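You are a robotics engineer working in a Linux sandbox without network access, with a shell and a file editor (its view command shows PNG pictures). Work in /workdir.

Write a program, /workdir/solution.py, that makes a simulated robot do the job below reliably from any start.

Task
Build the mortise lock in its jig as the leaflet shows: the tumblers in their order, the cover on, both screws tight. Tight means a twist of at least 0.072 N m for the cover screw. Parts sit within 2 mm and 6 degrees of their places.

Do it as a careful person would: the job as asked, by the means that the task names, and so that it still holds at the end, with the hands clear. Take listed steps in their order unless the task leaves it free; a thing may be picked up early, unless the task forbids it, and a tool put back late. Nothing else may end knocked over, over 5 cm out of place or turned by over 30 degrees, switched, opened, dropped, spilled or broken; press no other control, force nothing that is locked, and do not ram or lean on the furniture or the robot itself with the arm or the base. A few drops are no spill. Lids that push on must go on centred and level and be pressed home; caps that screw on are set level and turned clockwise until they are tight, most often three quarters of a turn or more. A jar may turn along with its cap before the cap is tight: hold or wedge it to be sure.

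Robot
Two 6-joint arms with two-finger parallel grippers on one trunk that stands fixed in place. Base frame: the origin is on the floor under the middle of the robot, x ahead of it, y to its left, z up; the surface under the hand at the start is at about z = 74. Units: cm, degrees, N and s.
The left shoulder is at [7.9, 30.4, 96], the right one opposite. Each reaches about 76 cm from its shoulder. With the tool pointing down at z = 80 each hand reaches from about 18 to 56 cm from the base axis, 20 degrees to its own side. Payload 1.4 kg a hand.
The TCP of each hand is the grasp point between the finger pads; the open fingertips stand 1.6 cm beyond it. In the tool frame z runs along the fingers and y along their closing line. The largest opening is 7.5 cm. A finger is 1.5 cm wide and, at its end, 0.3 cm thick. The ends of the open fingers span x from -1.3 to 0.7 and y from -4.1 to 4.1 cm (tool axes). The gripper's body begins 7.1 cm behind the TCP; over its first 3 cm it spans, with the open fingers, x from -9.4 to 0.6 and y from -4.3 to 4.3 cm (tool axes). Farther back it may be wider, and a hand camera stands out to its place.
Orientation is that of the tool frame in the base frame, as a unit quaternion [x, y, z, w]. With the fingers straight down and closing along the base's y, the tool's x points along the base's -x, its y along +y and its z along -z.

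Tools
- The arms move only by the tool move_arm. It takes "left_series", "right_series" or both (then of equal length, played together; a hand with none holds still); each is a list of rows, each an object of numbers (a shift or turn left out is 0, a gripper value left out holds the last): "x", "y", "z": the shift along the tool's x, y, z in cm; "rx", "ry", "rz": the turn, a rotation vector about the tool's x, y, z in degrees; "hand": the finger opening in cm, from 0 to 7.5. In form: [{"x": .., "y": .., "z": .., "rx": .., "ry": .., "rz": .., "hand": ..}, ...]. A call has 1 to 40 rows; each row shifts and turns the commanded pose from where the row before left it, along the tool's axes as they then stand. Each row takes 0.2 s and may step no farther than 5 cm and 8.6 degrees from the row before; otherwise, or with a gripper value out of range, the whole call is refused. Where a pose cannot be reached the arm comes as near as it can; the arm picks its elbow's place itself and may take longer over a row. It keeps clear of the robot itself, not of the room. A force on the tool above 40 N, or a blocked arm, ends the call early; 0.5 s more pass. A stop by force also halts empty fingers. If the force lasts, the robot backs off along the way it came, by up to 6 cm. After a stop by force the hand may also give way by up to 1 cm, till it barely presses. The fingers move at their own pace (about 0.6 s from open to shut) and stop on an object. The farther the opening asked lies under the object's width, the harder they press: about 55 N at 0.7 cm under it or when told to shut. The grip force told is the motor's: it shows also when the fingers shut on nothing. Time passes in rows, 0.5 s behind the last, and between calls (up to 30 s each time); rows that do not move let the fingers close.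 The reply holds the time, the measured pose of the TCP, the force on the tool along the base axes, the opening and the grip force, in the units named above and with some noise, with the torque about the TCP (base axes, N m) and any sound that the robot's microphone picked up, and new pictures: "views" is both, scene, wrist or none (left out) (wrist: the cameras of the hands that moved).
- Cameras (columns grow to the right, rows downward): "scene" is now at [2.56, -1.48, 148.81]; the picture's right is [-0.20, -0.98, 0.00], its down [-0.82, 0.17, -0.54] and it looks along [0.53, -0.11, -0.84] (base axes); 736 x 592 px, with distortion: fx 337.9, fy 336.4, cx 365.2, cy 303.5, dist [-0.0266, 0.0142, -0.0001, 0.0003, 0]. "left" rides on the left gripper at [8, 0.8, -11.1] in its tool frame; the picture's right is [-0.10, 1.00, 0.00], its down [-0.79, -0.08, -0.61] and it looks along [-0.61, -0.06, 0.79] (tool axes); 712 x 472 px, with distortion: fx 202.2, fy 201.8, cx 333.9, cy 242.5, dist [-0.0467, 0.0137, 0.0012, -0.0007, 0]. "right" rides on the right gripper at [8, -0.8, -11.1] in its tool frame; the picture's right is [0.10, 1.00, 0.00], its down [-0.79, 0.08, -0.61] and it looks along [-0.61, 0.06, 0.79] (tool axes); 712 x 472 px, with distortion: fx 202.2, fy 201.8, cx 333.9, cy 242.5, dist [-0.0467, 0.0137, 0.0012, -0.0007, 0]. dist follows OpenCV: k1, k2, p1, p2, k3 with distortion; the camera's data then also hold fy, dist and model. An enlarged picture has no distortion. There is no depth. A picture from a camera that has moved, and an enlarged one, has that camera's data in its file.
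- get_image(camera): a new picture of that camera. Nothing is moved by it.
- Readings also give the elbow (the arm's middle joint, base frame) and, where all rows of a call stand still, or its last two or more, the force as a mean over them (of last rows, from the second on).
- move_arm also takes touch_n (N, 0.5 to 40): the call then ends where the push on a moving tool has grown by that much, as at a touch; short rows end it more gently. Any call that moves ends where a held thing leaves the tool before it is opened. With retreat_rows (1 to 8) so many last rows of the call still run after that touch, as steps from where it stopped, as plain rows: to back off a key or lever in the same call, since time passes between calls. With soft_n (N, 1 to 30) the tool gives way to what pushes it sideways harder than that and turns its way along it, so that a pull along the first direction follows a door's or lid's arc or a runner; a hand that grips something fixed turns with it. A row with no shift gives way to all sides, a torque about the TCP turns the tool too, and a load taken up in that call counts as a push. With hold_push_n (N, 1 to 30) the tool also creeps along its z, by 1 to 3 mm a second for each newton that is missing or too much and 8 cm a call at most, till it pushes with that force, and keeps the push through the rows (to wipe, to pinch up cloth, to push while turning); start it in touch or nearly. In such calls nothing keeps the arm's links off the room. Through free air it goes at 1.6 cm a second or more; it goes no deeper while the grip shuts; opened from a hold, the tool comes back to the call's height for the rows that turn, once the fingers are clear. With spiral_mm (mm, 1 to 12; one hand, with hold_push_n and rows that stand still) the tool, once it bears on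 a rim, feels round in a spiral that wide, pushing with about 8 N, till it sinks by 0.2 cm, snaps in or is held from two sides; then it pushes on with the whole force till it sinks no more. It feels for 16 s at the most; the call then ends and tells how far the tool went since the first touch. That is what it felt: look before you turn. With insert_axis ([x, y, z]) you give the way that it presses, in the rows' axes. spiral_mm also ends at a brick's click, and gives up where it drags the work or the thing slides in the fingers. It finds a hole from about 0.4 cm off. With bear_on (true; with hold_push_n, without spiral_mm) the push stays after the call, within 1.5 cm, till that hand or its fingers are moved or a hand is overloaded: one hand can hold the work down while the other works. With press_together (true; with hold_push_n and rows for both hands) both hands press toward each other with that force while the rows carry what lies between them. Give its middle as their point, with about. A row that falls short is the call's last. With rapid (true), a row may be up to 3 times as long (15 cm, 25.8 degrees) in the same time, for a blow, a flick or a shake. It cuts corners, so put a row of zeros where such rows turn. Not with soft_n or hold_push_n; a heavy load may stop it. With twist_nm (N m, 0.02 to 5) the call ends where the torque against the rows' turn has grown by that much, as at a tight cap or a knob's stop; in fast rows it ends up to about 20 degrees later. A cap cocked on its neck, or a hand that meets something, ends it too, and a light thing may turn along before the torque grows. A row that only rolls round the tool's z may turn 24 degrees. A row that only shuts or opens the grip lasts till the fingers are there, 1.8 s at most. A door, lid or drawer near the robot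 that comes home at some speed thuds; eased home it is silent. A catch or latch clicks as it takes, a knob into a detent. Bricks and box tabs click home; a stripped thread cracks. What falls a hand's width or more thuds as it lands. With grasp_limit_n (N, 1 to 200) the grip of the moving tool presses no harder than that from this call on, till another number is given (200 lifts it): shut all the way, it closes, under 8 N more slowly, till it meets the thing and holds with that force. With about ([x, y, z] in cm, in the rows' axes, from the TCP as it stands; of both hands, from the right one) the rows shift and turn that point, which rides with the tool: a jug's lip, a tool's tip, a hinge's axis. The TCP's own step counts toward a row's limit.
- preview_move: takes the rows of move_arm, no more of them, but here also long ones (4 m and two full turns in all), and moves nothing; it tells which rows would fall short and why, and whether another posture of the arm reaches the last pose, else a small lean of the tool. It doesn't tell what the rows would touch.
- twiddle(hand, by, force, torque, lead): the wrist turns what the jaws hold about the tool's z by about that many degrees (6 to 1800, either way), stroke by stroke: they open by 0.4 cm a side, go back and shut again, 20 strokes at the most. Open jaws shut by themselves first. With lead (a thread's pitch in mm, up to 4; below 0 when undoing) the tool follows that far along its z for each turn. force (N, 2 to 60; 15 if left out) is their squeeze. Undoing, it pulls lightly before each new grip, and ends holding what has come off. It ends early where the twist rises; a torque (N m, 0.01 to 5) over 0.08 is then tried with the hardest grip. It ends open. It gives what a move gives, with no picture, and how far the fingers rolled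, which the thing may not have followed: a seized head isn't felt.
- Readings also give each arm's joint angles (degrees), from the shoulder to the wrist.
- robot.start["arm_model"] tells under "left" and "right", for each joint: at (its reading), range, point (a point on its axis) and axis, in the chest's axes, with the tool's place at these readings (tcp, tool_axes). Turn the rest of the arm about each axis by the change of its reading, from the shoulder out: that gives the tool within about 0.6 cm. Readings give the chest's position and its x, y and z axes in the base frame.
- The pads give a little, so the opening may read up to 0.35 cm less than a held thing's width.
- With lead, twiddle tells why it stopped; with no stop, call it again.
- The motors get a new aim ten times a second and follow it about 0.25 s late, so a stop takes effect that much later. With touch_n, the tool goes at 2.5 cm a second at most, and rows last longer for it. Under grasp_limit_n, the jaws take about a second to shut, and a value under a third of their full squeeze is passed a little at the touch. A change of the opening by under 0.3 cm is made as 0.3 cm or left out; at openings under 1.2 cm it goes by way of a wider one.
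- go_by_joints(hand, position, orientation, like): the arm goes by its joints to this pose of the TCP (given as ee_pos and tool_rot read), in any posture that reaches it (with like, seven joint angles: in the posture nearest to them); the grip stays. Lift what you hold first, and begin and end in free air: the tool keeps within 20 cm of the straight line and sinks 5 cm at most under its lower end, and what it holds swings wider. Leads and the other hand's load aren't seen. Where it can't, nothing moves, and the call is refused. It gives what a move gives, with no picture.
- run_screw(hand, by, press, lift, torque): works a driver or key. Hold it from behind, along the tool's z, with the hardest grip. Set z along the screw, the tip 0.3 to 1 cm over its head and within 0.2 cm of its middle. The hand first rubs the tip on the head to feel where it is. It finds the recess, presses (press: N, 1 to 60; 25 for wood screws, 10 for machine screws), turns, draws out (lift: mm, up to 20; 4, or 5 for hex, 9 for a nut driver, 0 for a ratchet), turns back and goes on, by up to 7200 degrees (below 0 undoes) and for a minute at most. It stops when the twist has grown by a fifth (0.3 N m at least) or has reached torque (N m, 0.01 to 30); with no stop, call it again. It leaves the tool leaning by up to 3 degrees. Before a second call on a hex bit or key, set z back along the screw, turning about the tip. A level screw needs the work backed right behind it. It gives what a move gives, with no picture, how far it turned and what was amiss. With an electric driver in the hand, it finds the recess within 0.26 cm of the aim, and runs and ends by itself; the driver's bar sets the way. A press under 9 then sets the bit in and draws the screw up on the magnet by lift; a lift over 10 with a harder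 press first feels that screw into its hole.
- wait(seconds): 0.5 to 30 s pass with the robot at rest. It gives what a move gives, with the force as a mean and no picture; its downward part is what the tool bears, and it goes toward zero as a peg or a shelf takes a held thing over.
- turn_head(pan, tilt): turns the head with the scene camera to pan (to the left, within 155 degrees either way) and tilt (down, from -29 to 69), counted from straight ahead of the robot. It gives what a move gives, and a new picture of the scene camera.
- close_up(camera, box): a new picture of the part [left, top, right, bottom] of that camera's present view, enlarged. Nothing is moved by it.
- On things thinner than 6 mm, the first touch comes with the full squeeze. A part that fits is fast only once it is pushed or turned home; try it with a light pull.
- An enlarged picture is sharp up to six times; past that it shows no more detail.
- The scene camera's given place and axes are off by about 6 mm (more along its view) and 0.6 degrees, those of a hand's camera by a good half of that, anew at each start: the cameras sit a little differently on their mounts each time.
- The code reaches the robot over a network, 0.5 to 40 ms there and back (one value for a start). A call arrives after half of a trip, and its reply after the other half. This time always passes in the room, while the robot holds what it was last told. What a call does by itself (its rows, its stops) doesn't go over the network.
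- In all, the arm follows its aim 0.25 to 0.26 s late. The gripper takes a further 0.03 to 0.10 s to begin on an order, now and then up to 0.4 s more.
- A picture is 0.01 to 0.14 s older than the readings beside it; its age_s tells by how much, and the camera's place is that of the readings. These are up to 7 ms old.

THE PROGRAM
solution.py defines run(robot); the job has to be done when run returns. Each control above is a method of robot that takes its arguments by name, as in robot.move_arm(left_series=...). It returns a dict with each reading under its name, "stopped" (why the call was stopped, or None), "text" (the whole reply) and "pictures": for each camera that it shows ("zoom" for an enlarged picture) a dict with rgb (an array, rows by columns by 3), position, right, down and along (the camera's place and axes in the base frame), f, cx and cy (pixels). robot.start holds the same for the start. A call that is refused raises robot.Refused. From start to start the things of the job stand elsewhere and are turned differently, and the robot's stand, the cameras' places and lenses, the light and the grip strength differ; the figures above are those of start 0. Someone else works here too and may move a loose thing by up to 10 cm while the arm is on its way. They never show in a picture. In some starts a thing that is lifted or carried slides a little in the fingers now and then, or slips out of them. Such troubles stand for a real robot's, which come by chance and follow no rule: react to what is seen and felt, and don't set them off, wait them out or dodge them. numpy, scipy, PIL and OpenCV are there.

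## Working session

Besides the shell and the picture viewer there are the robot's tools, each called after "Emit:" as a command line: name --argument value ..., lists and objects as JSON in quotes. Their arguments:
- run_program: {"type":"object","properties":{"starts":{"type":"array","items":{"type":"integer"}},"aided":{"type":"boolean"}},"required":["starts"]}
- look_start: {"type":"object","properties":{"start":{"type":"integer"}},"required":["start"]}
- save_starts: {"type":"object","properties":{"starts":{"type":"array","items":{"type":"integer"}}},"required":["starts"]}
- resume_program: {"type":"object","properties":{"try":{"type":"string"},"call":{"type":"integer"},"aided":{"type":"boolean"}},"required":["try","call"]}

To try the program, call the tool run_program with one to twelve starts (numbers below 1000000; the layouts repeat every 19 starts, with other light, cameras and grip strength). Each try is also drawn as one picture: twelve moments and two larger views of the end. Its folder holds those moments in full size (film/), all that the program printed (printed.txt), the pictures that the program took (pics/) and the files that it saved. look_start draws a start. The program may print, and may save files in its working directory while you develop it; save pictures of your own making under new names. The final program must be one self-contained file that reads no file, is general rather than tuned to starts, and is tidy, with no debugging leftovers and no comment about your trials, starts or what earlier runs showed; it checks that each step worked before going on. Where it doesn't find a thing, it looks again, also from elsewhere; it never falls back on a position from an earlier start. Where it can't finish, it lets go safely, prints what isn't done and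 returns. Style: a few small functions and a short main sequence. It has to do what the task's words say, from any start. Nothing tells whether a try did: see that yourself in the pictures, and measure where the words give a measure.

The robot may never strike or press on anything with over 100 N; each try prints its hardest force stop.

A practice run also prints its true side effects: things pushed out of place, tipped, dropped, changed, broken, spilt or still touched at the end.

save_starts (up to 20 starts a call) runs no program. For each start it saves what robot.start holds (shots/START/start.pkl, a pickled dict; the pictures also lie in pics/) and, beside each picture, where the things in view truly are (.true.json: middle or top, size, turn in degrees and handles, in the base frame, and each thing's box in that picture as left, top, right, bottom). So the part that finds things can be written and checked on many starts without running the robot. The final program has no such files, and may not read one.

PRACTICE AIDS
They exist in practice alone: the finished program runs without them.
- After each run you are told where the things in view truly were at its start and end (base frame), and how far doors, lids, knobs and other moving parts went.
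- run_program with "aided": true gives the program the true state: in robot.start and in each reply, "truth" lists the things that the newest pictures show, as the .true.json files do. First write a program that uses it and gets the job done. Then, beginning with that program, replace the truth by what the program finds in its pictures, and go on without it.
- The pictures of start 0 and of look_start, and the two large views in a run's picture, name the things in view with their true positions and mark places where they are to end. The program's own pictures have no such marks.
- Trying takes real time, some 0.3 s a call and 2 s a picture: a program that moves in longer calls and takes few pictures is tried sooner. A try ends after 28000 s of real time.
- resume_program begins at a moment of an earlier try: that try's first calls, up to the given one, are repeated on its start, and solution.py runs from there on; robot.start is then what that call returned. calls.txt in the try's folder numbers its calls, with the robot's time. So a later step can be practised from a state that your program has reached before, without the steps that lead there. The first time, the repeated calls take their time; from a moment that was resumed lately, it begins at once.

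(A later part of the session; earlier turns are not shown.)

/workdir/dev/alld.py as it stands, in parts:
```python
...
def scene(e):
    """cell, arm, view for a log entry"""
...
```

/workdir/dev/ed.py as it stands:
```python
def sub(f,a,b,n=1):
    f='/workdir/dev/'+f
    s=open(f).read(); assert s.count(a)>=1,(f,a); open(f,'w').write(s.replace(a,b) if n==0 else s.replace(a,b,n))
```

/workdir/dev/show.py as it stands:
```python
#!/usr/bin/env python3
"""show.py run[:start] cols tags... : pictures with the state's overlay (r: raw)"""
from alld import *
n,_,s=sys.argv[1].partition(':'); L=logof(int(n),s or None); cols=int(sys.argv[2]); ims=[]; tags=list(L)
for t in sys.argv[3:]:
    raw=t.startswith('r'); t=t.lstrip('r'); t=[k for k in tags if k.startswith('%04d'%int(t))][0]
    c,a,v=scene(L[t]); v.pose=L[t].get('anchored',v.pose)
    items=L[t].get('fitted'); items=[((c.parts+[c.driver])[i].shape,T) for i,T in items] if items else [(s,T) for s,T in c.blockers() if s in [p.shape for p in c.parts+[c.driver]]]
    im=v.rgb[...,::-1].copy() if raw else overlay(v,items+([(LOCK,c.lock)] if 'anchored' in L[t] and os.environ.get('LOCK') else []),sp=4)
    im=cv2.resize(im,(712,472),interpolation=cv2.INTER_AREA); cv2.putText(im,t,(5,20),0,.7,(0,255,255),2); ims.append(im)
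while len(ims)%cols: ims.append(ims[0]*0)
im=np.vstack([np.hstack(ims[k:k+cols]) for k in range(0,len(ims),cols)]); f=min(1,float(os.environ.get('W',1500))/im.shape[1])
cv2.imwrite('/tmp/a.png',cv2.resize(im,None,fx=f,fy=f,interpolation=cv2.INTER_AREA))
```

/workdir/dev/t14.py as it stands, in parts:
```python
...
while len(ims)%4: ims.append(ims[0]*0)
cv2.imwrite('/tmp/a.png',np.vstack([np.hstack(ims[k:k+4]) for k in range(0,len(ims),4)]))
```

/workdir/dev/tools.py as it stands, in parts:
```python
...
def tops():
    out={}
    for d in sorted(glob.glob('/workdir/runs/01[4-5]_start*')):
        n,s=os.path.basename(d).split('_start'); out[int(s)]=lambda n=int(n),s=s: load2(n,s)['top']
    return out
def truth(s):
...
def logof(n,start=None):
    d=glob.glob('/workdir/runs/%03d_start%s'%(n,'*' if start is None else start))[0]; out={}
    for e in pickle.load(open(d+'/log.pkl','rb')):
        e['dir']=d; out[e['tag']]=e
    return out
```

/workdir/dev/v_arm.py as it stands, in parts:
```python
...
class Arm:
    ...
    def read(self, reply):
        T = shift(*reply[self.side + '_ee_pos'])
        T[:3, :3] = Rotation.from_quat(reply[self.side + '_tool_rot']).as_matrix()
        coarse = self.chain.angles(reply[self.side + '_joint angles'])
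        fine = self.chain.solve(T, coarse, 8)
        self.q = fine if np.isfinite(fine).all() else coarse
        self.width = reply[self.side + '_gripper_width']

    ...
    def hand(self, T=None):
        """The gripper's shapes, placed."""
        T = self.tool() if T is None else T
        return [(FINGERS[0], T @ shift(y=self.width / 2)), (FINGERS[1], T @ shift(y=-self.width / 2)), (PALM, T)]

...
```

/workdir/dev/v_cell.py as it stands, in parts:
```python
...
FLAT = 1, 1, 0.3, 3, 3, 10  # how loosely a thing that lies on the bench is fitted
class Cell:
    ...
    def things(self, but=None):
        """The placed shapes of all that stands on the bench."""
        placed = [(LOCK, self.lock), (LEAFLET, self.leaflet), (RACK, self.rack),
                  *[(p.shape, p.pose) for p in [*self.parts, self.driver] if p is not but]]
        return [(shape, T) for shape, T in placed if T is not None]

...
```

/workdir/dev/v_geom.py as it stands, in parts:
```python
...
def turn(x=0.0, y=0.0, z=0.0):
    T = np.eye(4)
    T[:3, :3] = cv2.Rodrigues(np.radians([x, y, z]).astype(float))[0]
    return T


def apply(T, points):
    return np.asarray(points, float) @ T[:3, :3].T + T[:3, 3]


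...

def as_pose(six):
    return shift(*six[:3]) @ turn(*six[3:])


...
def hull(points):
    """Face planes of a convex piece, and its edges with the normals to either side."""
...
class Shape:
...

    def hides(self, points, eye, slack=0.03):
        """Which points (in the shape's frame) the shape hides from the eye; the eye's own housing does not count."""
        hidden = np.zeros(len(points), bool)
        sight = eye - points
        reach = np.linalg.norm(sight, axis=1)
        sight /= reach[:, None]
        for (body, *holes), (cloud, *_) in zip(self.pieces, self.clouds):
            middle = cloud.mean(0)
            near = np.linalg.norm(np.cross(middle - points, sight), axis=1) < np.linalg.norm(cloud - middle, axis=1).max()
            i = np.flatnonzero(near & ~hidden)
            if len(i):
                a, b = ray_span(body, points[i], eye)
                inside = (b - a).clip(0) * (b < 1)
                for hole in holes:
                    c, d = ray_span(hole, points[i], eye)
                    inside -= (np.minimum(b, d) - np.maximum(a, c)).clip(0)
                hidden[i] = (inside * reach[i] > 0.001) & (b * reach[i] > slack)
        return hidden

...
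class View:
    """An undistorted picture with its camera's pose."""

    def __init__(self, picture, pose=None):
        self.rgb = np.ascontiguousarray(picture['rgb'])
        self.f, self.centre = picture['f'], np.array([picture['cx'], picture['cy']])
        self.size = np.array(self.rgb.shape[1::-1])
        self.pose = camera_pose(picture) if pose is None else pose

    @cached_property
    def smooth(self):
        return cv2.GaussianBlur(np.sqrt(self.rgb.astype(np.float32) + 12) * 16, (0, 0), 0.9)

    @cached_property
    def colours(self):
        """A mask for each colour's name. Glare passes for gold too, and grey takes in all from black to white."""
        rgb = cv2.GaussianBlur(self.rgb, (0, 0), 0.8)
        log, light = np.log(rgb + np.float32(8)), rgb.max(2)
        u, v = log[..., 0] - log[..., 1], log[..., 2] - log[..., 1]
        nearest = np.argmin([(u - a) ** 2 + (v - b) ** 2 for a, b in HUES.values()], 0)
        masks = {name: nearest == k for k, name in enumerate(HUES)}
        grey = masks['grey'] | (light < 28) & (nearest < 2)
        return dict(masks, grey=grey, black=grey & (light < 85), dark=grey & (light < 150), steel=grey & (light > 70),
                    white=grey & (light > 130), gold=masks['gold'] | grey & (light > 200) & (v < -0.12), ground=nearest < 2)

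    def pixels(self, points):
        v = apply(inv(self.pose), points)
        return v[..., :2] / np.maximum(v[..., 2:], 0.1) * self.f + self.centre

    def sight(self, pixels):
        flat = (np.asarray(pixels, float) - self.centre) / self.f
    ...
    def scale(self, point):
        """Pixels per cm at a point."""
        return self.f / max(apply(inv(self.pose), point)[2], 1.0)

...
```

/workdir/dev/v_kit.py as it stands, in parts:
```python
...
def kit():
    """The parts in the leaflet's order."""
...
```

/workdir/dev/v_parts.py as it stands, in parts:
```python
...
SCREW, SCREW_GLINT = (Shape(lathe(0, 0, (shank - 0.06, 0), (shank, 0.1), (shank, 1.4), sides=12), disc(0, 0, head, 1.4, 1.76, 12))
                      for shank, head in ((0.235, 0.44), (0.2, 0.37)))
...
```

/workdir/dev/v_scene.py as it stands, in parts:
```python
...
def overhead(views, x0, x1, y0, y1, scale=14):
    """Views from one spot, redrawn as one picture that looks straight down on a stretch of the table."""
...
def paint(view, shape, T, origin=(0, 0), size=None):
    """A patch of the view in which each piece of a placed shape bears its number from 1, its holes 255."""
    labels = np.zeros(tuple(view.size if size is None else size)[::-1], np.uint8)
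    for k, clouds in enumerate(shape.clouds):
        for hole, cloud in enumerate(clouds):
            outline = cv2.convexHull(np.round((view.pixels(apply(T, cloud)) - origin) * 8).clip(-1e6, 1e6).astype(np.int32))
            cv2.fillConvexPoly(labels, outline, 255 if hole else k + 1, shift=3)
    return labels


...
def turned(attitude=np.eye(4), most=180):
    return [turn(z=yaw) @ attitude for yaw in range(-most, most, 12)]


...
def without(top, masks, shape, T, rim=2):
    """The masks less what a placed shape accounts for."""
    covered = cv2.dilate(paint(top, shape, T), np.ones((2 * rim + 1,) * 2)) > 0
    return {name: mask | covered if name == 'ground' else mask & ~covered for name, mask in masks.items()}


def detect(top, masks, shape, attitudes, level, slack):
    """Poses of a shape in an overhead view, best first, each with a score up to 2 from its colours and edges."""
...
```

```bash
cd /workdir/dev; cat > t12.py <<'E'
from alld import *
import re
for s in sys.argv[2:]:
    L=logof(int(sys.argv[1]),s); d=next(iter(L.values()))['dir']; lines=open(d+'/log.txt').read().split('\n'); out=[]
    for ln in lines:
        m=re.match(r'\[(\d+) \d+s\] spot (.*) (True|False)',ln)
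        if not m: continue
        tag=[t for t in L if t[:4]=='%04d'%int(m[1]) and t[4:] in 'lr'][0]; e=L[tag]
        c,a,v=scene(e); part=[p for p in c.parts if p.name==m[2]][0]
        (x,y,_),radius=part.middle,e['radius']
        top = overhead([v], x - radius - 2, x + radius + 2, y - radius - 2, y + radius + 2, np.clip(150 / radius, 14, 35))
        masks = {name: mask & top.rgb.any(2) for name, mask in top.colours.items()}
        for shape, T in a.hand()[:2] + c.things(but=part): masks = without(top, masks, shape, T)
        f=detect(top, masks, part.looks, turned(part.attitude), part.level, FLAT)
        out.append('%s %s %s'%(tag,''.join(w[:3] for w in m[2].split()),'%.2f+%.2f'%f[0][2:] if f else '-'))
    print(s,'; '.join(out),flush=True)
E
time python3 t12.py 48 57 59 61 62 63 64
```

```text
57 0046r swi 0.86+0.84; 0073l mot 0.81+0.85; 0101l lat 0.71+0.79; 0135r spr 0.73+0.72; 0166r fol 0.66+0.80; 0257r fol 0.93+0.83; 0287r cam 0.90+0.88; 0317r roc 0.92+0.80; 0333r roc 0.96+0.89; 0364r dea 0.71+0.85; 0366r dea 0.81+0.85; 0396r bratum 0.86+0.89; 0431r blatum 0.90+0.81; 0458r stetum 0.90+0.90; 0487r cov 0.50+0.79; 0536r lefscr 0.83+0.63; 0559r lefscr 0.77+0.76; 0635r rigscr 0.68+0.65; 0651r rigscr 0.75+0.74
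59 0049r swi 0.87+0.84; 0138r swi 0.80+0.82; 0180r mot 0.67+0.82; 0193r mot 0.85+0.84; 0220l lat 0.54+0.86; 0234l lat 0.70+0.89; 0266l spr 0.70+0.70; 0293l fol 0.79+0.83; 0340l cam 0.87+0.88; 0363l roc 0.60+0.90; 0380r roc 0.96+0.79; 0413r dea 0.65+0.87; 0428r dea 0.80+0.86; 0454r bratum 0.85+0.89; 0478r blatum 0.88+0.85; 0504r stetum 0.93+0.90; 0536l cov 0.60+0.83; 0555l cov 0.77+0.86; 0652r lefscr 0.69+0.66; 0671r lefscr 0.71+0.64; 0673r lefscr 0.73+0.71; 0696r lefscr 0.78+0.81
61 0046r swi 0.86+0.84; 0071r mot 0.69+0.90; 0103r mot 0.34+0.45; 0104r mot 0.32+0.63; 0106r mot 0.35+0.48; 0107r mot 0.37+0.55; 0119l lat 0.77+0.90; 0155l spr 0.72+0.68; 0186l fol 0.75+0.81; 0205l fol 0.79+0.83; 0240l cam 0.83+0.88; 0267r roc 0.87+0.84; 0287r roc 0.95+0.88; 0313r dea 0.82+0.87; 0317r dea 0.79+0.86; 0332r dea 0.80+0.87; 0409r dea -; 0410r dea 0.12+0.36; 0412r bratum 0.85+0.90; 0490r bratum 0.85+0.90; 0520r blatum 0.90+0.86; 0545r stetum 0.92+0.91; 0575r cov 0.55+0.89; 0598r lefscr 0.74+0.63; 0642r lefscr -; 0643r lefscr 0.62+0.62; 0656l lefscr 0.51+0.62; 0660r lefscr 0.65+0.70; 0679l lefscr 0.73+0.76; 0792l lefscr 0.78+0.74; 0795l lefscr 0.77+0.73; 0894l rigscr 0.74+0.49; 0895l rigscr 0.76+0.66; 0897l rigscr 0.77+0.51; 0898l rigscr 0.75+0.67; 0900l rigscr 0.83+0.55; 0901l rigscr 0.75+0.80; 0903l rigscr 0.75+0.50; 0904l rigscr 0.75+0.68; 0906l rigscr 0.76+0.61; 0908l rigscr 0.76+0.58; 0922l rigscr 0.76+0.54; 0926r rigscr 0.67+0.57; 0927r rigscr 0.69+0.54; 0931l rigscr 0.72+0.54; 0932l rigscr 0.71+0.80; 0934l rigscr 0.71+0.56; 0936l rigscr 0.70+0.59; 0938l rigscr 0.71+0.55; 0939l rigscr 0.75+0.79; 0941l rigscr 0.75+0.52
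62 0045r swi 0.85+0.85; 0083r mot 0.87+0.88; 0115r lat 0.81+0.87; 0134r lat 0.71+0.89; 0170l spr 0.73+0.71; 0233l spr 0.83+0.88; 0281r spr -; 0282r spr -; 0294l fol 0.89+0.82; 0323r cam 0.87+0.87; 0370l roc 0.85+0.82; 0372l roc 0.84+0.72; 0374l roc 0.87+0.80; 0376l roc 0.84+0.62; 0378l roc 0.88+0.82; 0380l roc 0.83+0.73; 0382l roc 0.88+0.77; 0384l roc 0.85+0.75; 0386l roc 0.89+0.82; 0388l roc 0.84+0.78; 0390l roc 0.85+0.82; 0392l roc 0.85+0.68; 0394l roc 0.90+0.69; 0396l roc 0.81+0.69; 0398l roc 0.89+0.63; 0400l roc 0.84+0.74; 0402l roc 0.81+0.82; 0404l roc 0.83+0.64; 0406l roc 0.85+0.81; 0408l roc 0.85+0.65; 0410r dea 0.78+0.85; 0445r bratum 0.83+0.91; 0473r blatum 0.91+0.83; 0504r stetum 0.90+0.91; 0528r cov 0.70+0.82; 0595r lefscr 0.72+0.69; 0617r lefscr 0.72+0.75; 0676l rigscr 0.76+0.60; 0677l rigscr 0.82+0.68; 0679l rigscr 0.75+0.59; 0680l rigscr 0.80+0.72; 0682l rigscr 0.77+0.55; 0683l rigscr 0.79+0.74; 0685l rigscr 0.73+0.64; 0686l rigscr 0.80+0.68; 0688l rigscr 0.74+0.59; 0689l rigscr 0.78+0.70; 0691l rigscr 0.73+0.60; 0692l rigscr 0.80+0.72; 0694l rigscr 0.77+0.59; 0695l rigscr 0.75+0.77; 0697l rigscr 0.78+0.59; 0698l rigscr 0.78+0.71; 0700l rigscr 0.75+0.60; 0701l rigscr 0.81+0.71; 0703l rigscr 0.75+0.57; 0704l rigscr 0.81+0.71; 0706l rigscr 0.76+0.57; 0707l rigscr 0.80+0.70; 0709l rigscr 0.78+0.60; 0710l rigscr 0.80+0.75; 0712l rigscr 0.66+0.59; 0714l rigscr 0.77+0.52; 0715l rigscr 0.82+0.70; 0717l rigscr 0.56+0.54; 0718l rigscr 0.82+0.68; 0720l rigscr 0.48+0.42; 0721l rigscr 0.63+0.65; 0723l rigscr 0.79+0.58; 0725l rigscr 0.76+0.63; 0726l rigscr 0.79+0.61; 0728l rigscr 0.74+0.60; 0729l rigscr 0.80+0.75; 0731l rigscr 0.75+0.57; 0732l rigscr 0.77+0.67
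63 0047r swi 0.74+0.64; 0049r swi 0.73+0.73; 0084l mot 0.87+0.90; 0109l lat 0.78+0.88; 0134l spr 0.65+0.69; 0167l fol 0.79+0.79; 0219l cam 0.86+0.89; 0243l roc 0.91+0.80; 0304r dea 0.83+0.86; 0335r bratum 0.85+0.91; 0352r bratum 0.76+0.88; 0412r blatum 0.87+0.85; 0445r stetum 0.92+0.91; 0478l cov 0.78+0.79; 0510r lefscr 0.73+0.76; 0526r lefscr 0.73+0.77; 0563r rigscr 0.71+0.76
64 0047r swi 0.86+0.83; 0075l mot 0.88+0.84; 0126l lat 0.66+0.85; 0140l lat 0.69+0.85; 0171l spr 0.65+0.67; 0205l fol 0.74+0.79; 0284l cam 0.83+0.87; 0308l roc 0.84+0.82; 0342r dea 0.71+0.84; 0369r bratum 0.85+0.90; 0398r blatum 0.87+0.81; 0427r stetum 0.92+0.91; 0454r cov 0.64+0.77; 0485r lefscr 0.76+0.73; 0488r lefscr 0.72+0.72; 0517r rigscr 0.64+0.39; 0518r rigscr 0.72+0.58; 0520r rigscr 0.61+0.35; 0521r rigscr 0.62+0.53; 0534r rigscr 0.69+0.63
real	1m37.612s
user	1m37.253s
sys	0m0.659s
```

```bash
cd /workdir/dev; cat > t13.py <<'E'
from alld import *
ims=[]
for s,tags in [('57','0536r 0559r 0635r 0651r'),('59','0652r 0673r'),('61','0598r 0643r 0656l 0679l 0894l 0901l 0926r'),('62','0595r 0676l 0683l 0712l 0721l'),('63','0510r 0563r'),('64','0485r 0517r 0518r 0534r')]:
    L=logof(48,s)
    for tag in tags.split():
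        e=L[tag]; c,a,v=scene(e); part=[p for p in c.parts if not p.done and p.shape is SCREW and p.pose is not None][0]
        (x,y,_),radius=e['point'],e['radius']
        top = overhead([v], x - radius - 2, x + radius + 2, y - radius - 2, y + radius + 2, np.clip(150 / radius, 14, 35))
        masks = {name: mask & top.rgb.any(2) for name, mask in top.colours.items()}
        for shape, T in a.hand()[:2] + c.things(but=part): masks = without(top, masks, shape, T)
        f=detect(top, masks, part.looks, turned(part.attitude), part.level, FLAT)
        m=apply(f[0][1],SCREW.middle); p=v.pixels(m); r=2.2*v.scale(m)
        M=np.array([[r/120,0,p[0]-r],[0,r/120,p[1]-r]]); im=cv2.warpAffine(v.rgb[...,::-1],M,(240,240),flags=cv2.INTER_CUBIC|cv2.WARP_INVERSE_MAP)
        cv2.putText(im,s+' '+tag,(3,14),0,.45,(0,255,255),1); ims.append(im)
while len(ims)%6: ims.append(ims[0]*0)
cv2.imwrite('/tmp/a.png',np.vstack([np.hstack(ims[k:k+6]) for k in range(0,len(ims),6)]))
E
python3 t13.py
```

```text
(no output)
```

View /tmp/a.png

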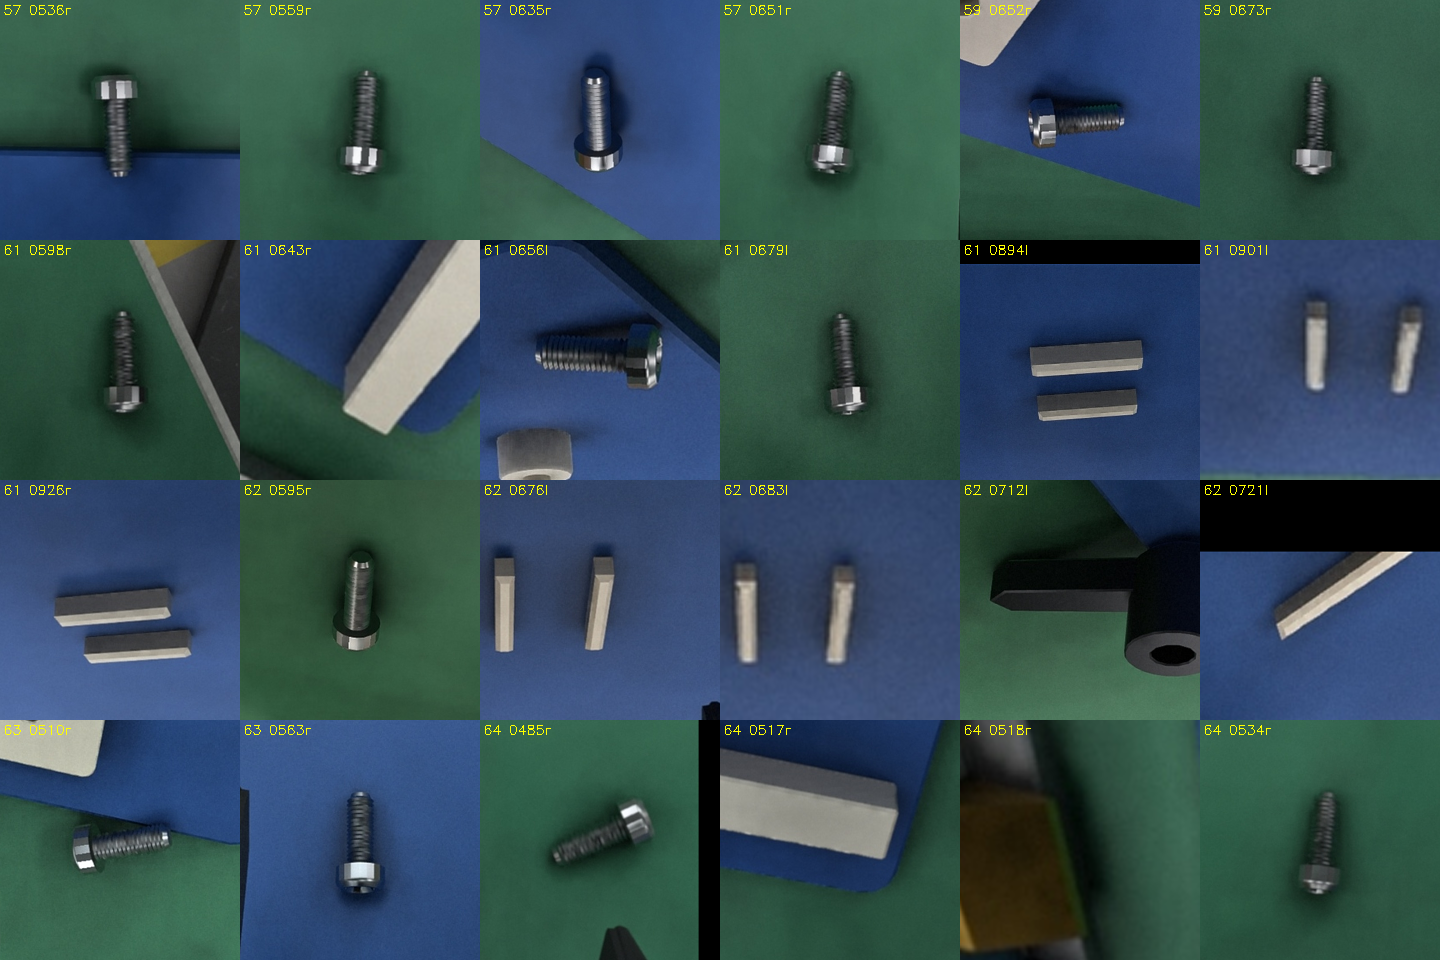

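```bash
cd /workdir/dev; ls /workdir/runs/048_start6[124]/p_*top.jpg | tr '\n' ' '; python3 - <<'E'
import cv2,glob,numpy as np
a=[cv2.imread(sorted(glob.glob('/workdir/runs/048_start%d/p_*top.jpg'%s))[k]) for s,k in ((62,0),(62,-1))]
im=np.vstack([x[300:1060] for x in a]); cv2.imwrite('/tmp/a.png',cv2.resize(im,None,fx=.85,fy=.85,interpolation=cv2.INTER_AREA))
E
```

```text
/workdir/runs/048_start61/p_0011top.jpg /workdir/runs/048_start61/p_0092top.jpg /workdir/runs/048_start61/p_0101top.jpg /workdir/runs/048_start61/p_0117top.jpg /workdir/runs/048_start61/p_0653top.jpg /workdir/runs/048_start62/p_0011top.jpg /workdir/runs/048_start62/p_0292top.jpg /workdir/runs/048_start64/p_0011top.jpg /workdir/runs/048_start64/p_0532top.jpg 
```

View /tmp/a.png

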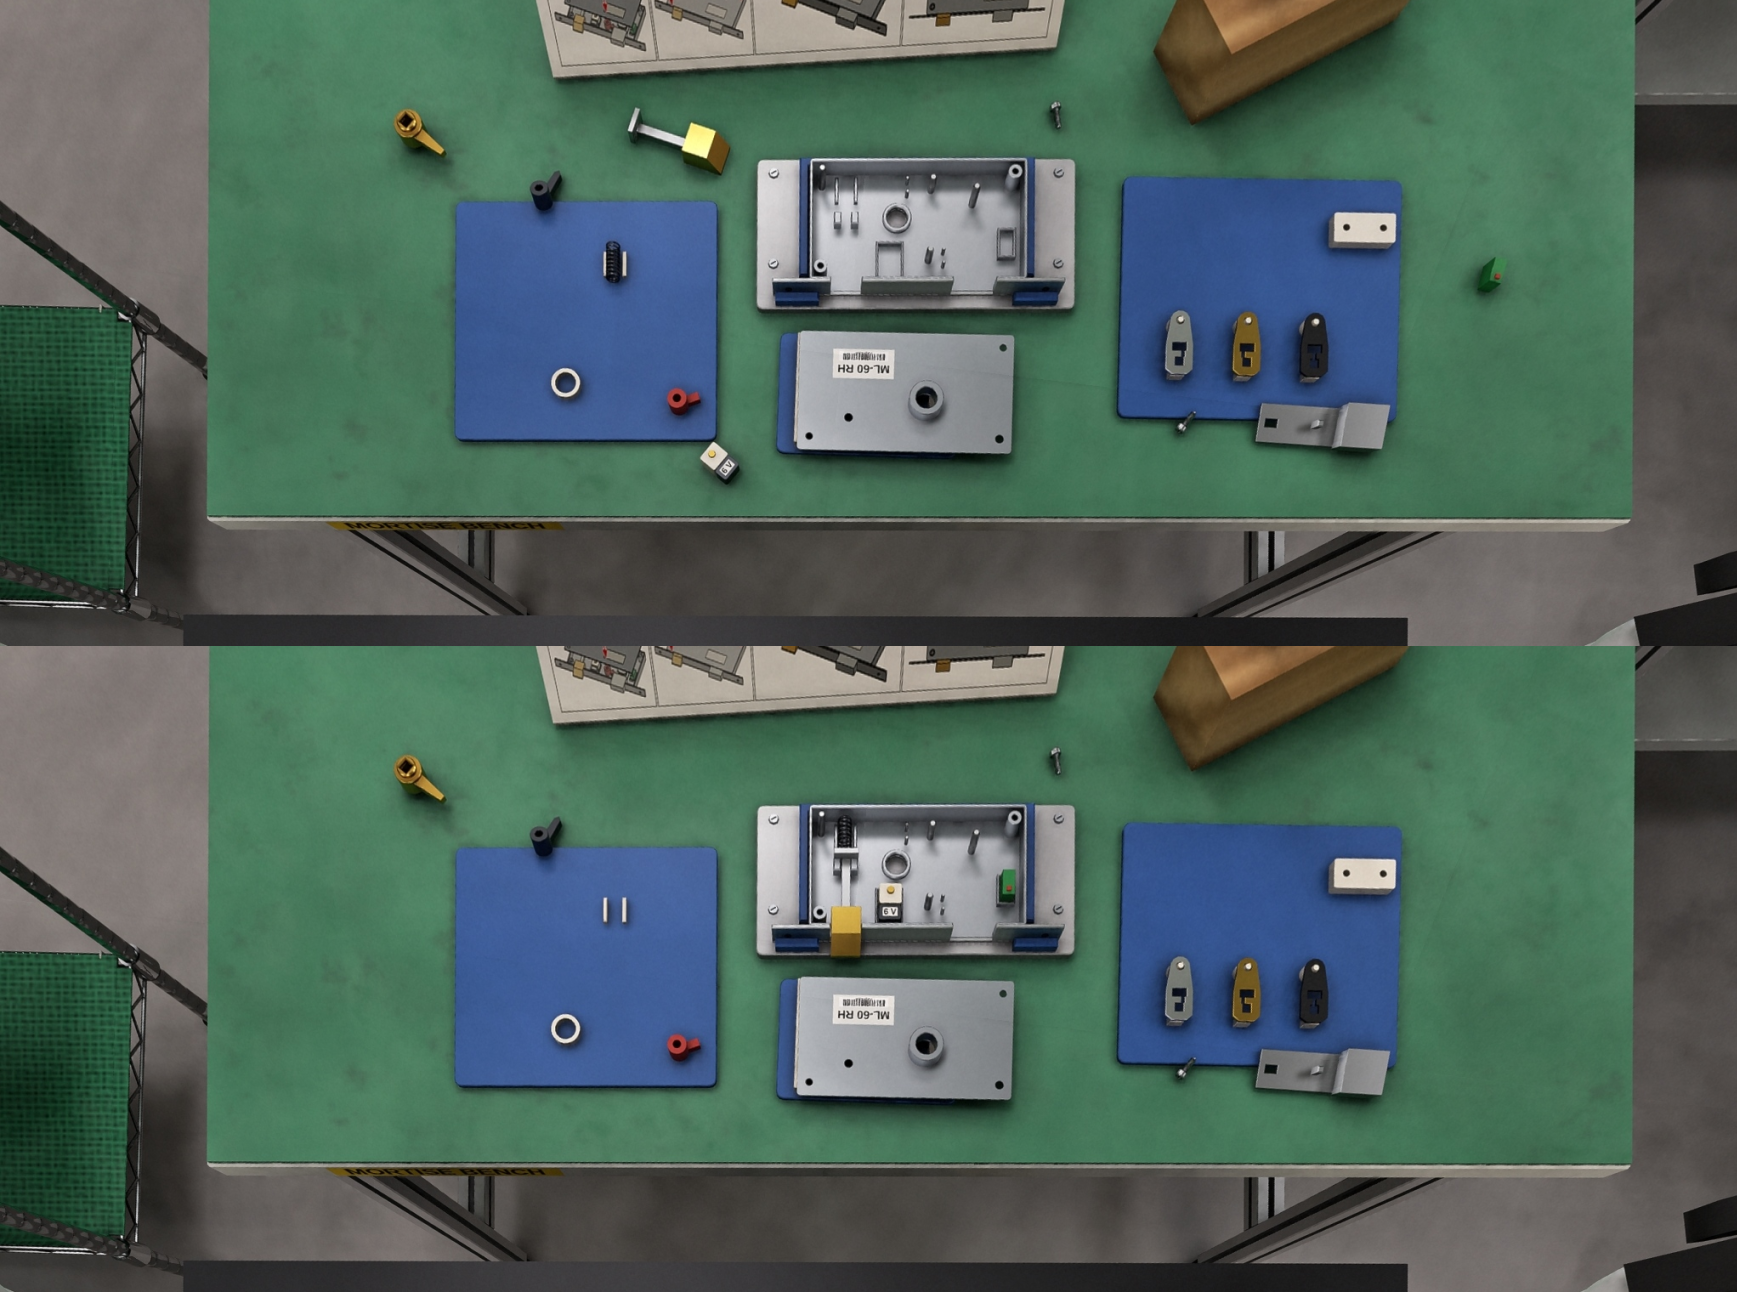

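```bash
cd /workdir/dev; python3 - <<'E'
import cv2,glob,numpy as np
a=[cv2.imread(sorted(glob.glob('/workdir/runs/048_start%d/p_*top.jpg'%s))[k]) for s,k in ((61,-1),(64,-1))]
im=np.vstack([x[330:1000,200:1950] for x in a]); cv2.imwrite('/tmp/a.png',cv2.resize(im,None,fx=.85,fy=.85,interpolation=cv2.INTER_AREA))
E
```

```text
(no output)
```

View /tmp/a.png

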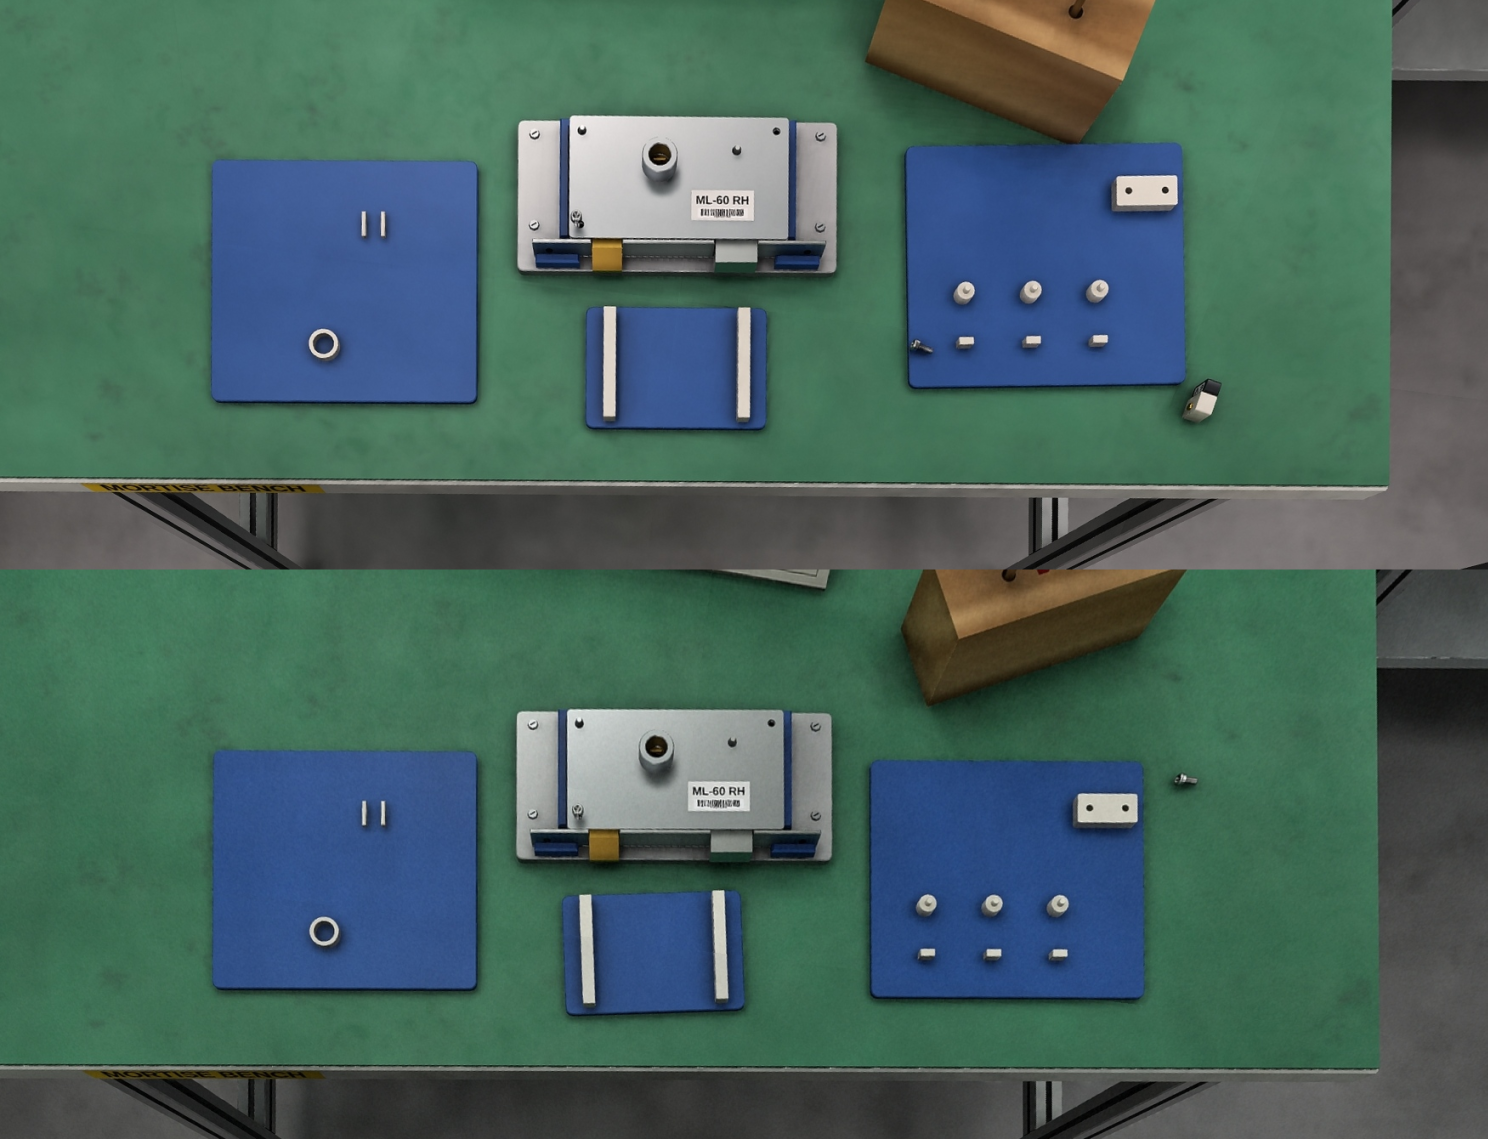

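```bash
cd /workdir/dev; grep -a "spot rocker" /workdir/runs/048_start62/log.txt | head -8; python3 -c "
from alld import *
print(truth(62).keys()); print(truth(62)['rocker'] if 'rocker' in truth(62) else [v for k,v in truth(62).items() if 'rock' in k])"; ./show.py 48:62 3 370 372 374 376 378 380
```

```text
[370 918s] spot rocker True [53.65 19.51 75.21] yaw -170 tilt 12
[372 945s] spot rocker True [54.41 19.96 75.1 ] yaw -115 tilt 12
[374 968s] spot rocker True [53.61 19.48 75.24] yaw -173 tilt 12
[376 994s] spot rocker True [54.43 19.95 75.13] yaw -114 tilt 12
[378 1021s] spot rocker True [53.66 19.48 75.2 ] yaw -171 tilt 12
[380 1048s] spot rocker True [54.41 19.93 75.12] yaw -114 tilt 12
[382 1075s] spot rocker True [53.63 19.41 75.22] yaw -172 tilt 13
[384 1102s] spot rocker True [54.45 19.98 75.13] yaw -115 tilt 12
dict_keys(['latch bolt', 'bolt spring', 'spindle follower', 'return rocker', 'throw cam', 'clutch motor', 'deadbolt', 'brass tumbler', 'black tumbler', 'steel tumbler', 'bolt switch', 'mortise cover', 'cover screw', 'bolt parts board', 'electric cross screwdriver', 'cover plate rest'])
[{'name': 'return rocker', 'centre': [54.4, 20.6, 75.1], 'size': [3.7, 1.5, 1.5], 'yaw': 155.0, 'tilt': 12, 'foot_top_z': [73.9, 76.2]}]
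```

View /tmp/a.png

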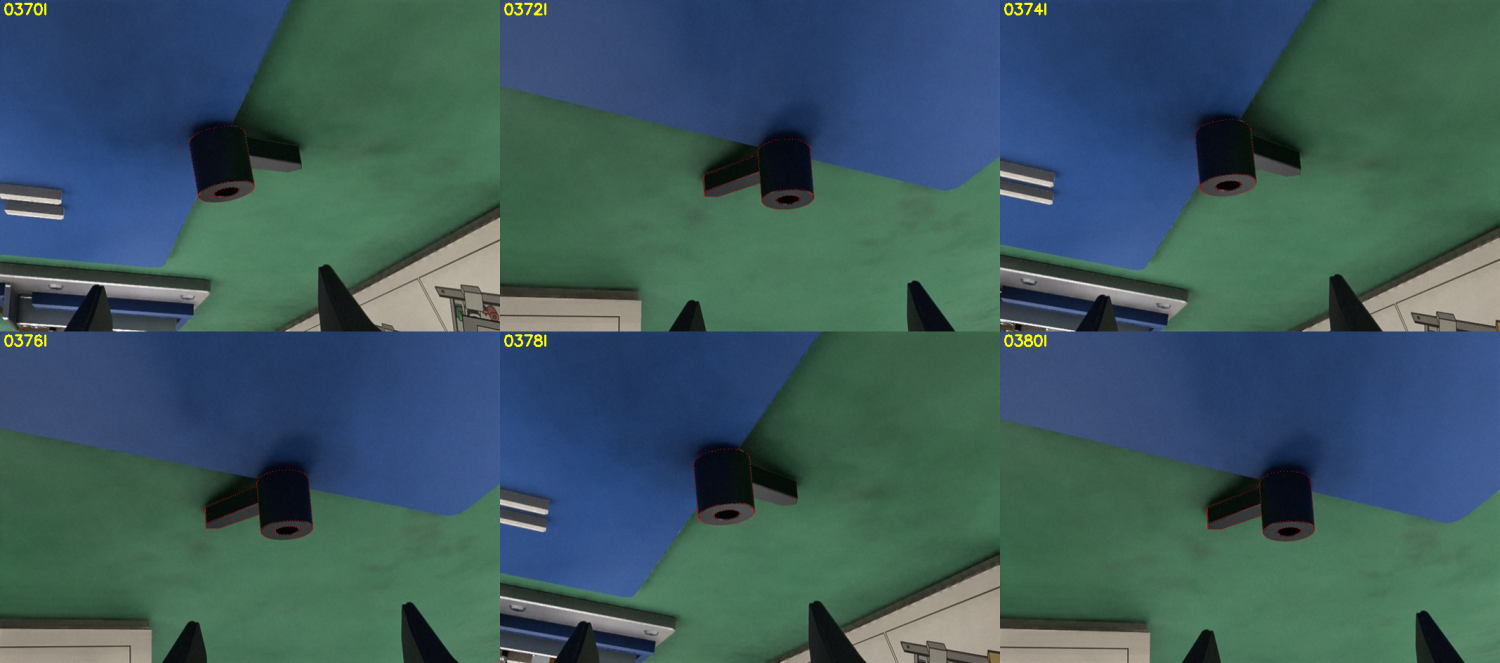

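```bash
cd /workdir/dev; cat > /tmp/e1.py <<'E'
from ed import sub
sub('v_geom.py',"""    def hides(self, points""","""    @cached_property
    def bases(self):
        \"\"\"The directions that may point down when the shape has come to rest: its -z, then those after a tumble.\"\"\"
        solids, faces = [clouds[0] for clouds in self.clouds], hull(self.corners)[0]
        centre = np.average([cloud.mean(0) for cloud in solids], 0, [ConvexHull(cloud).volume for cloud in solids])
        heights = -(faces[:, :3] @ centre + faces[:, 3])
        stable = ((centre + heights[:, None] * faces[:, :3]) @ faces[:, :3].T + faces[:, 3]).max(1) < 0.002
        bases = [(0, 0, -1)]
        for k in np.argsort(heights):
            if stable[k] and heights[k] < 2.6 * heights.min() and (np.array(bases) @ faces[k, :3]).max() < 0.8:
                bases.append(faces[k, :3])
        return np.array(bases, float)

    def hides(self, points""")
sub('v_geom.py',"""def as_pose(six):""","""def standing_on(base):
    \"\"\"A turn that makes this direction point down.\"\"\"
    return turn(y=np.degrees(np.arccos(-base[2].clip(-1, 1)))) @ turn(z=-np.degrees(np.arctan2(base[1], base[0])))


def as_pose(six):""")
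sub('v_scene.py',"""    for k, clouds in enumerate(shape.clouds):
        for hole""","""    for k, clouds in sorted(enumerate(shape.clouds), key=lambda piece: (piece[1][0] @ T[2, :3]).max()):
        for hole""")
E
PYTHONPATH=. python3 /tmp/e1.py; python3 - <<'E'
from alld import *
for p in kit()[:13]:
    b=p.shape.bases; print(p.name, b.round(2).tolist(), [round((standing_on(x)[:3,:3]@x)[2],2) for x in b])
E
```

```text
switch [[0.0, 0.0, -1.0], [0.0, -1.0, 0.0], [0.0, 1.0, -0.0], [0.09, -0.0, 1.0], [-1.0, -0.0, -0.0], [1.0, -0.0, -0.0]] [np.float64(-1.0), np.float64(-1.0), np.float64(-1.0), np.float64(-1.0), np.float64(-1.0), np.float64(-1.0)]
motor [[0.0, 0.0, -1.0], [-0.14, -0.0, 0.99], [0.0, -1.0, 0.0], [0.0, 1.0, 0.0], [1.0, -0.0, 0.0], [-1.0, 0.0, 0.0]] [np.float64(-1.0), np.float64(-1.0), np.float64(-1.0), np.float64(-1.0), np.float64(-1.0), np.float64(-1.0)]
latch [[0.0, 0.0, -1.0], [0.0, 0.0, 1.0], [-0.0, -1.0, -0.0], [-0.0, 1.0, -0.0]] [np.float64(-1.0), np.float64(-1.0), np.float64(-1.0), np.float64(-1.0)]
spring [[0.0, 0.0, -1.0], [-0.0, -0.98, -0.2], [-0.0, -0.83, 0.56], [0.0, -0.2, 0.98], [0.0, 0.83, 0.56], [0.0, 0.98, -0.2], [-1.0, -0.0, 0.0], [1.0, -0.0, 0.0]] [np.float64(-1.0), np.float64(-1.0), np.float64(-1.0), np.float64(-1.0), np.float64(-1.0), np.float64(-1.0), np.float64(-1.0), np.float64(-1.0)]
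follower [[0.0, 0.0, -1.0], [0.0, -0.0, 1.0], [-0.97, 0.26, 0.0], [0.97, 0.26, -0.0], [-0.61, 0.21, 0.77], [0.61, 0.21, 0.77], [0.38, -0.92, -0.0], [-0.38, -0.92, -0.0]] [np.float64(-1.0), np.float64(-1.0), np.float64(-1.0), np.float64(-1.0), np.float64(-1.0), np.float64(-1.0), np.float64(-1.0), np.float64(-1.0)]
cam [[0.0, 0.0, -1.0], [-0.96, -0.27, 0.0], [0.96, -0.27, 0.0], [-0.0, 0.0, 1.0], [-0.61, 0.79, -0.0], [0.61, 0.79, 0.0], [0.0, -0.63, 0.77]] [np.float64(-1.0), np.float64(-1.0), np.float64(-1.0), np.float64(-1.0), np.float64(-1.0), np.float64(-1.0), np.float64(-1.0)]
rocker [[0.0, 0.0, -1.0], [-0.99, 0.16, 0.0], [0.99, 0.16, 0.0], [0.0, -0.0, 1.0], [0.13, -0.99, -0.0]] [np.float64(-1.0), np.float64(-1.0), np.float64(-1.0), np.float64(-1.0), np.float64(-1.0)]
deadbolt [[0.0, 0.0, -1.0], [-0.0, 0.0, 1.0], [-0.0, -1.0, -0.0], [-0.0, 1.0, -0.0], [-1.0, -0.0, -0.0]] [np.float64(-1.0), np.float64(-1.0), np.float64(-1.0), np.float64(-1.0), np.float64(-1.0)]
brass tumbler [[0.0, 0.0, -1.0], [-0.0, 0.0, 1.0]] [np.float64(-1.0), np.float64(-1.0)]
black tumbler [[0.0, 0.0, -1.0], [-0.0, 0.0, 1.0]] [np.float64(-1.0), np.float64(-1.0)]
steel tumbler [[0.0, 0.0, -1.0], [-0.0, 0.0, 1.0]] [np.float64(-1.0), np.float64(-1.0)]
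cover [[0.0, 0.0, -1.0], [0.0, 0.0, 1.0]] [np.float64(-1.0), np.float64(-1.0)]
left screw [[0.0, 0.0, -1.0], [-0.95, 0.26, -0.15], [-0.7, -0.7, -0.15], [-0.26, 0.95, -0.15], [0.26, -0.95, -0.15], [0.7, 0.7, -0.15], [0.95, -0.26, -0.15], [-0.0, -0.0, 1.0]] [np.float64(-1.0), np.float64(-1.0), np.float64(-1.0), np.float64(-1.0), np.float64(-1.0), np.float64(-1.0), np.float64(-1.0), np.float64(-1.0)]
```

```bash
cd /workdir/dev; python3 - <<'E'
from alld import *
T=tops()
a=[T[s]().rgb[330:1092,150:1900,::-1] for s in (20,28)]
cv2.imwrite('/tmp/a.png',cv2.resize(np.vstack(a),None,fx=.85,fy=.85,interpolation=cv2.INTER_AREA))
for s in (20,28):
    print(s,[(k,v['centre'],v.get('tilt')) for k,v in truth(s).items()])
E
```

```text
20 [('latch bolt', [48.7, 18.3, 74.8], 0), ('bolt spring', [38.0, 20.1, 75.1], 9), ('spindle follower', [19.9, 17.3, 75.1], 0), ('return rocker', [27.7, 37.3, 74.7], 0), ('throw cam', [40.2, 26.3, 75.2], 0), ('clutch motor', [34.2, 16.3, 75.2], 0), ('deadbolt', [38.5, -27.8, 75.2], 0), ('brass tumbler', [28.7, -31.5, 75.4], 0), ('black tumbler', [28.7, -37.0, 75.4], 0), ('steel tumbler', [28.7, -26.0, 75.5], 0), ('bolt switch', [19.3, -36.7, 74.7], 0), ('mortise cover', [25.6, -16.8, 76.2], 0), ('cover screw', [29.0, -41.4, 74.9], 79), ('cover screw2', [44.9, -23.7, 74.3], 80), ('bolt parts board', [33.0, -33.0, 74.8], 0), ('electric cross screwdriver', [54.7, -28.1, 89.9], 0)]
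28 [('latch bolt', [59.2, 31.9, 75.1], 19), ('bolt spring', [55.2, 18.2, 75.1], 9), ('spindle follower', [43.7, 16.7, 75.6], 0), ('return rocker', [35.2, 32.0, 74.7], 0), ('throw cam', [35.2, 26.8, 74.7], 0), ('clutch motor', [42.6, 44.3, 74.7], 0), ('deadbolt', [53.0, -52.0, 74.8], 0), ('black tumbler', [38.7, -37.0, 75.4], 0), ('steel tumbler', [38.7, -26.0, 75.5], 0), ('bolt switch', [52.7, -35.9, 75.2], 0), ('mortise cover', [36.6, -27.1, 76.3], 1), ('cover screw', [28.5, -38.5, 74.3], 80), ('cover screw2', [44.4, -57.9, 74.3], 80), ('bolt parts board', [43.0, -33.0, 74.8], 0), ('cover plate rest', [36.5, -5.0, 74.7], 0), ('mortise case', [50.3, -5.0, 76.0], 0)]
```

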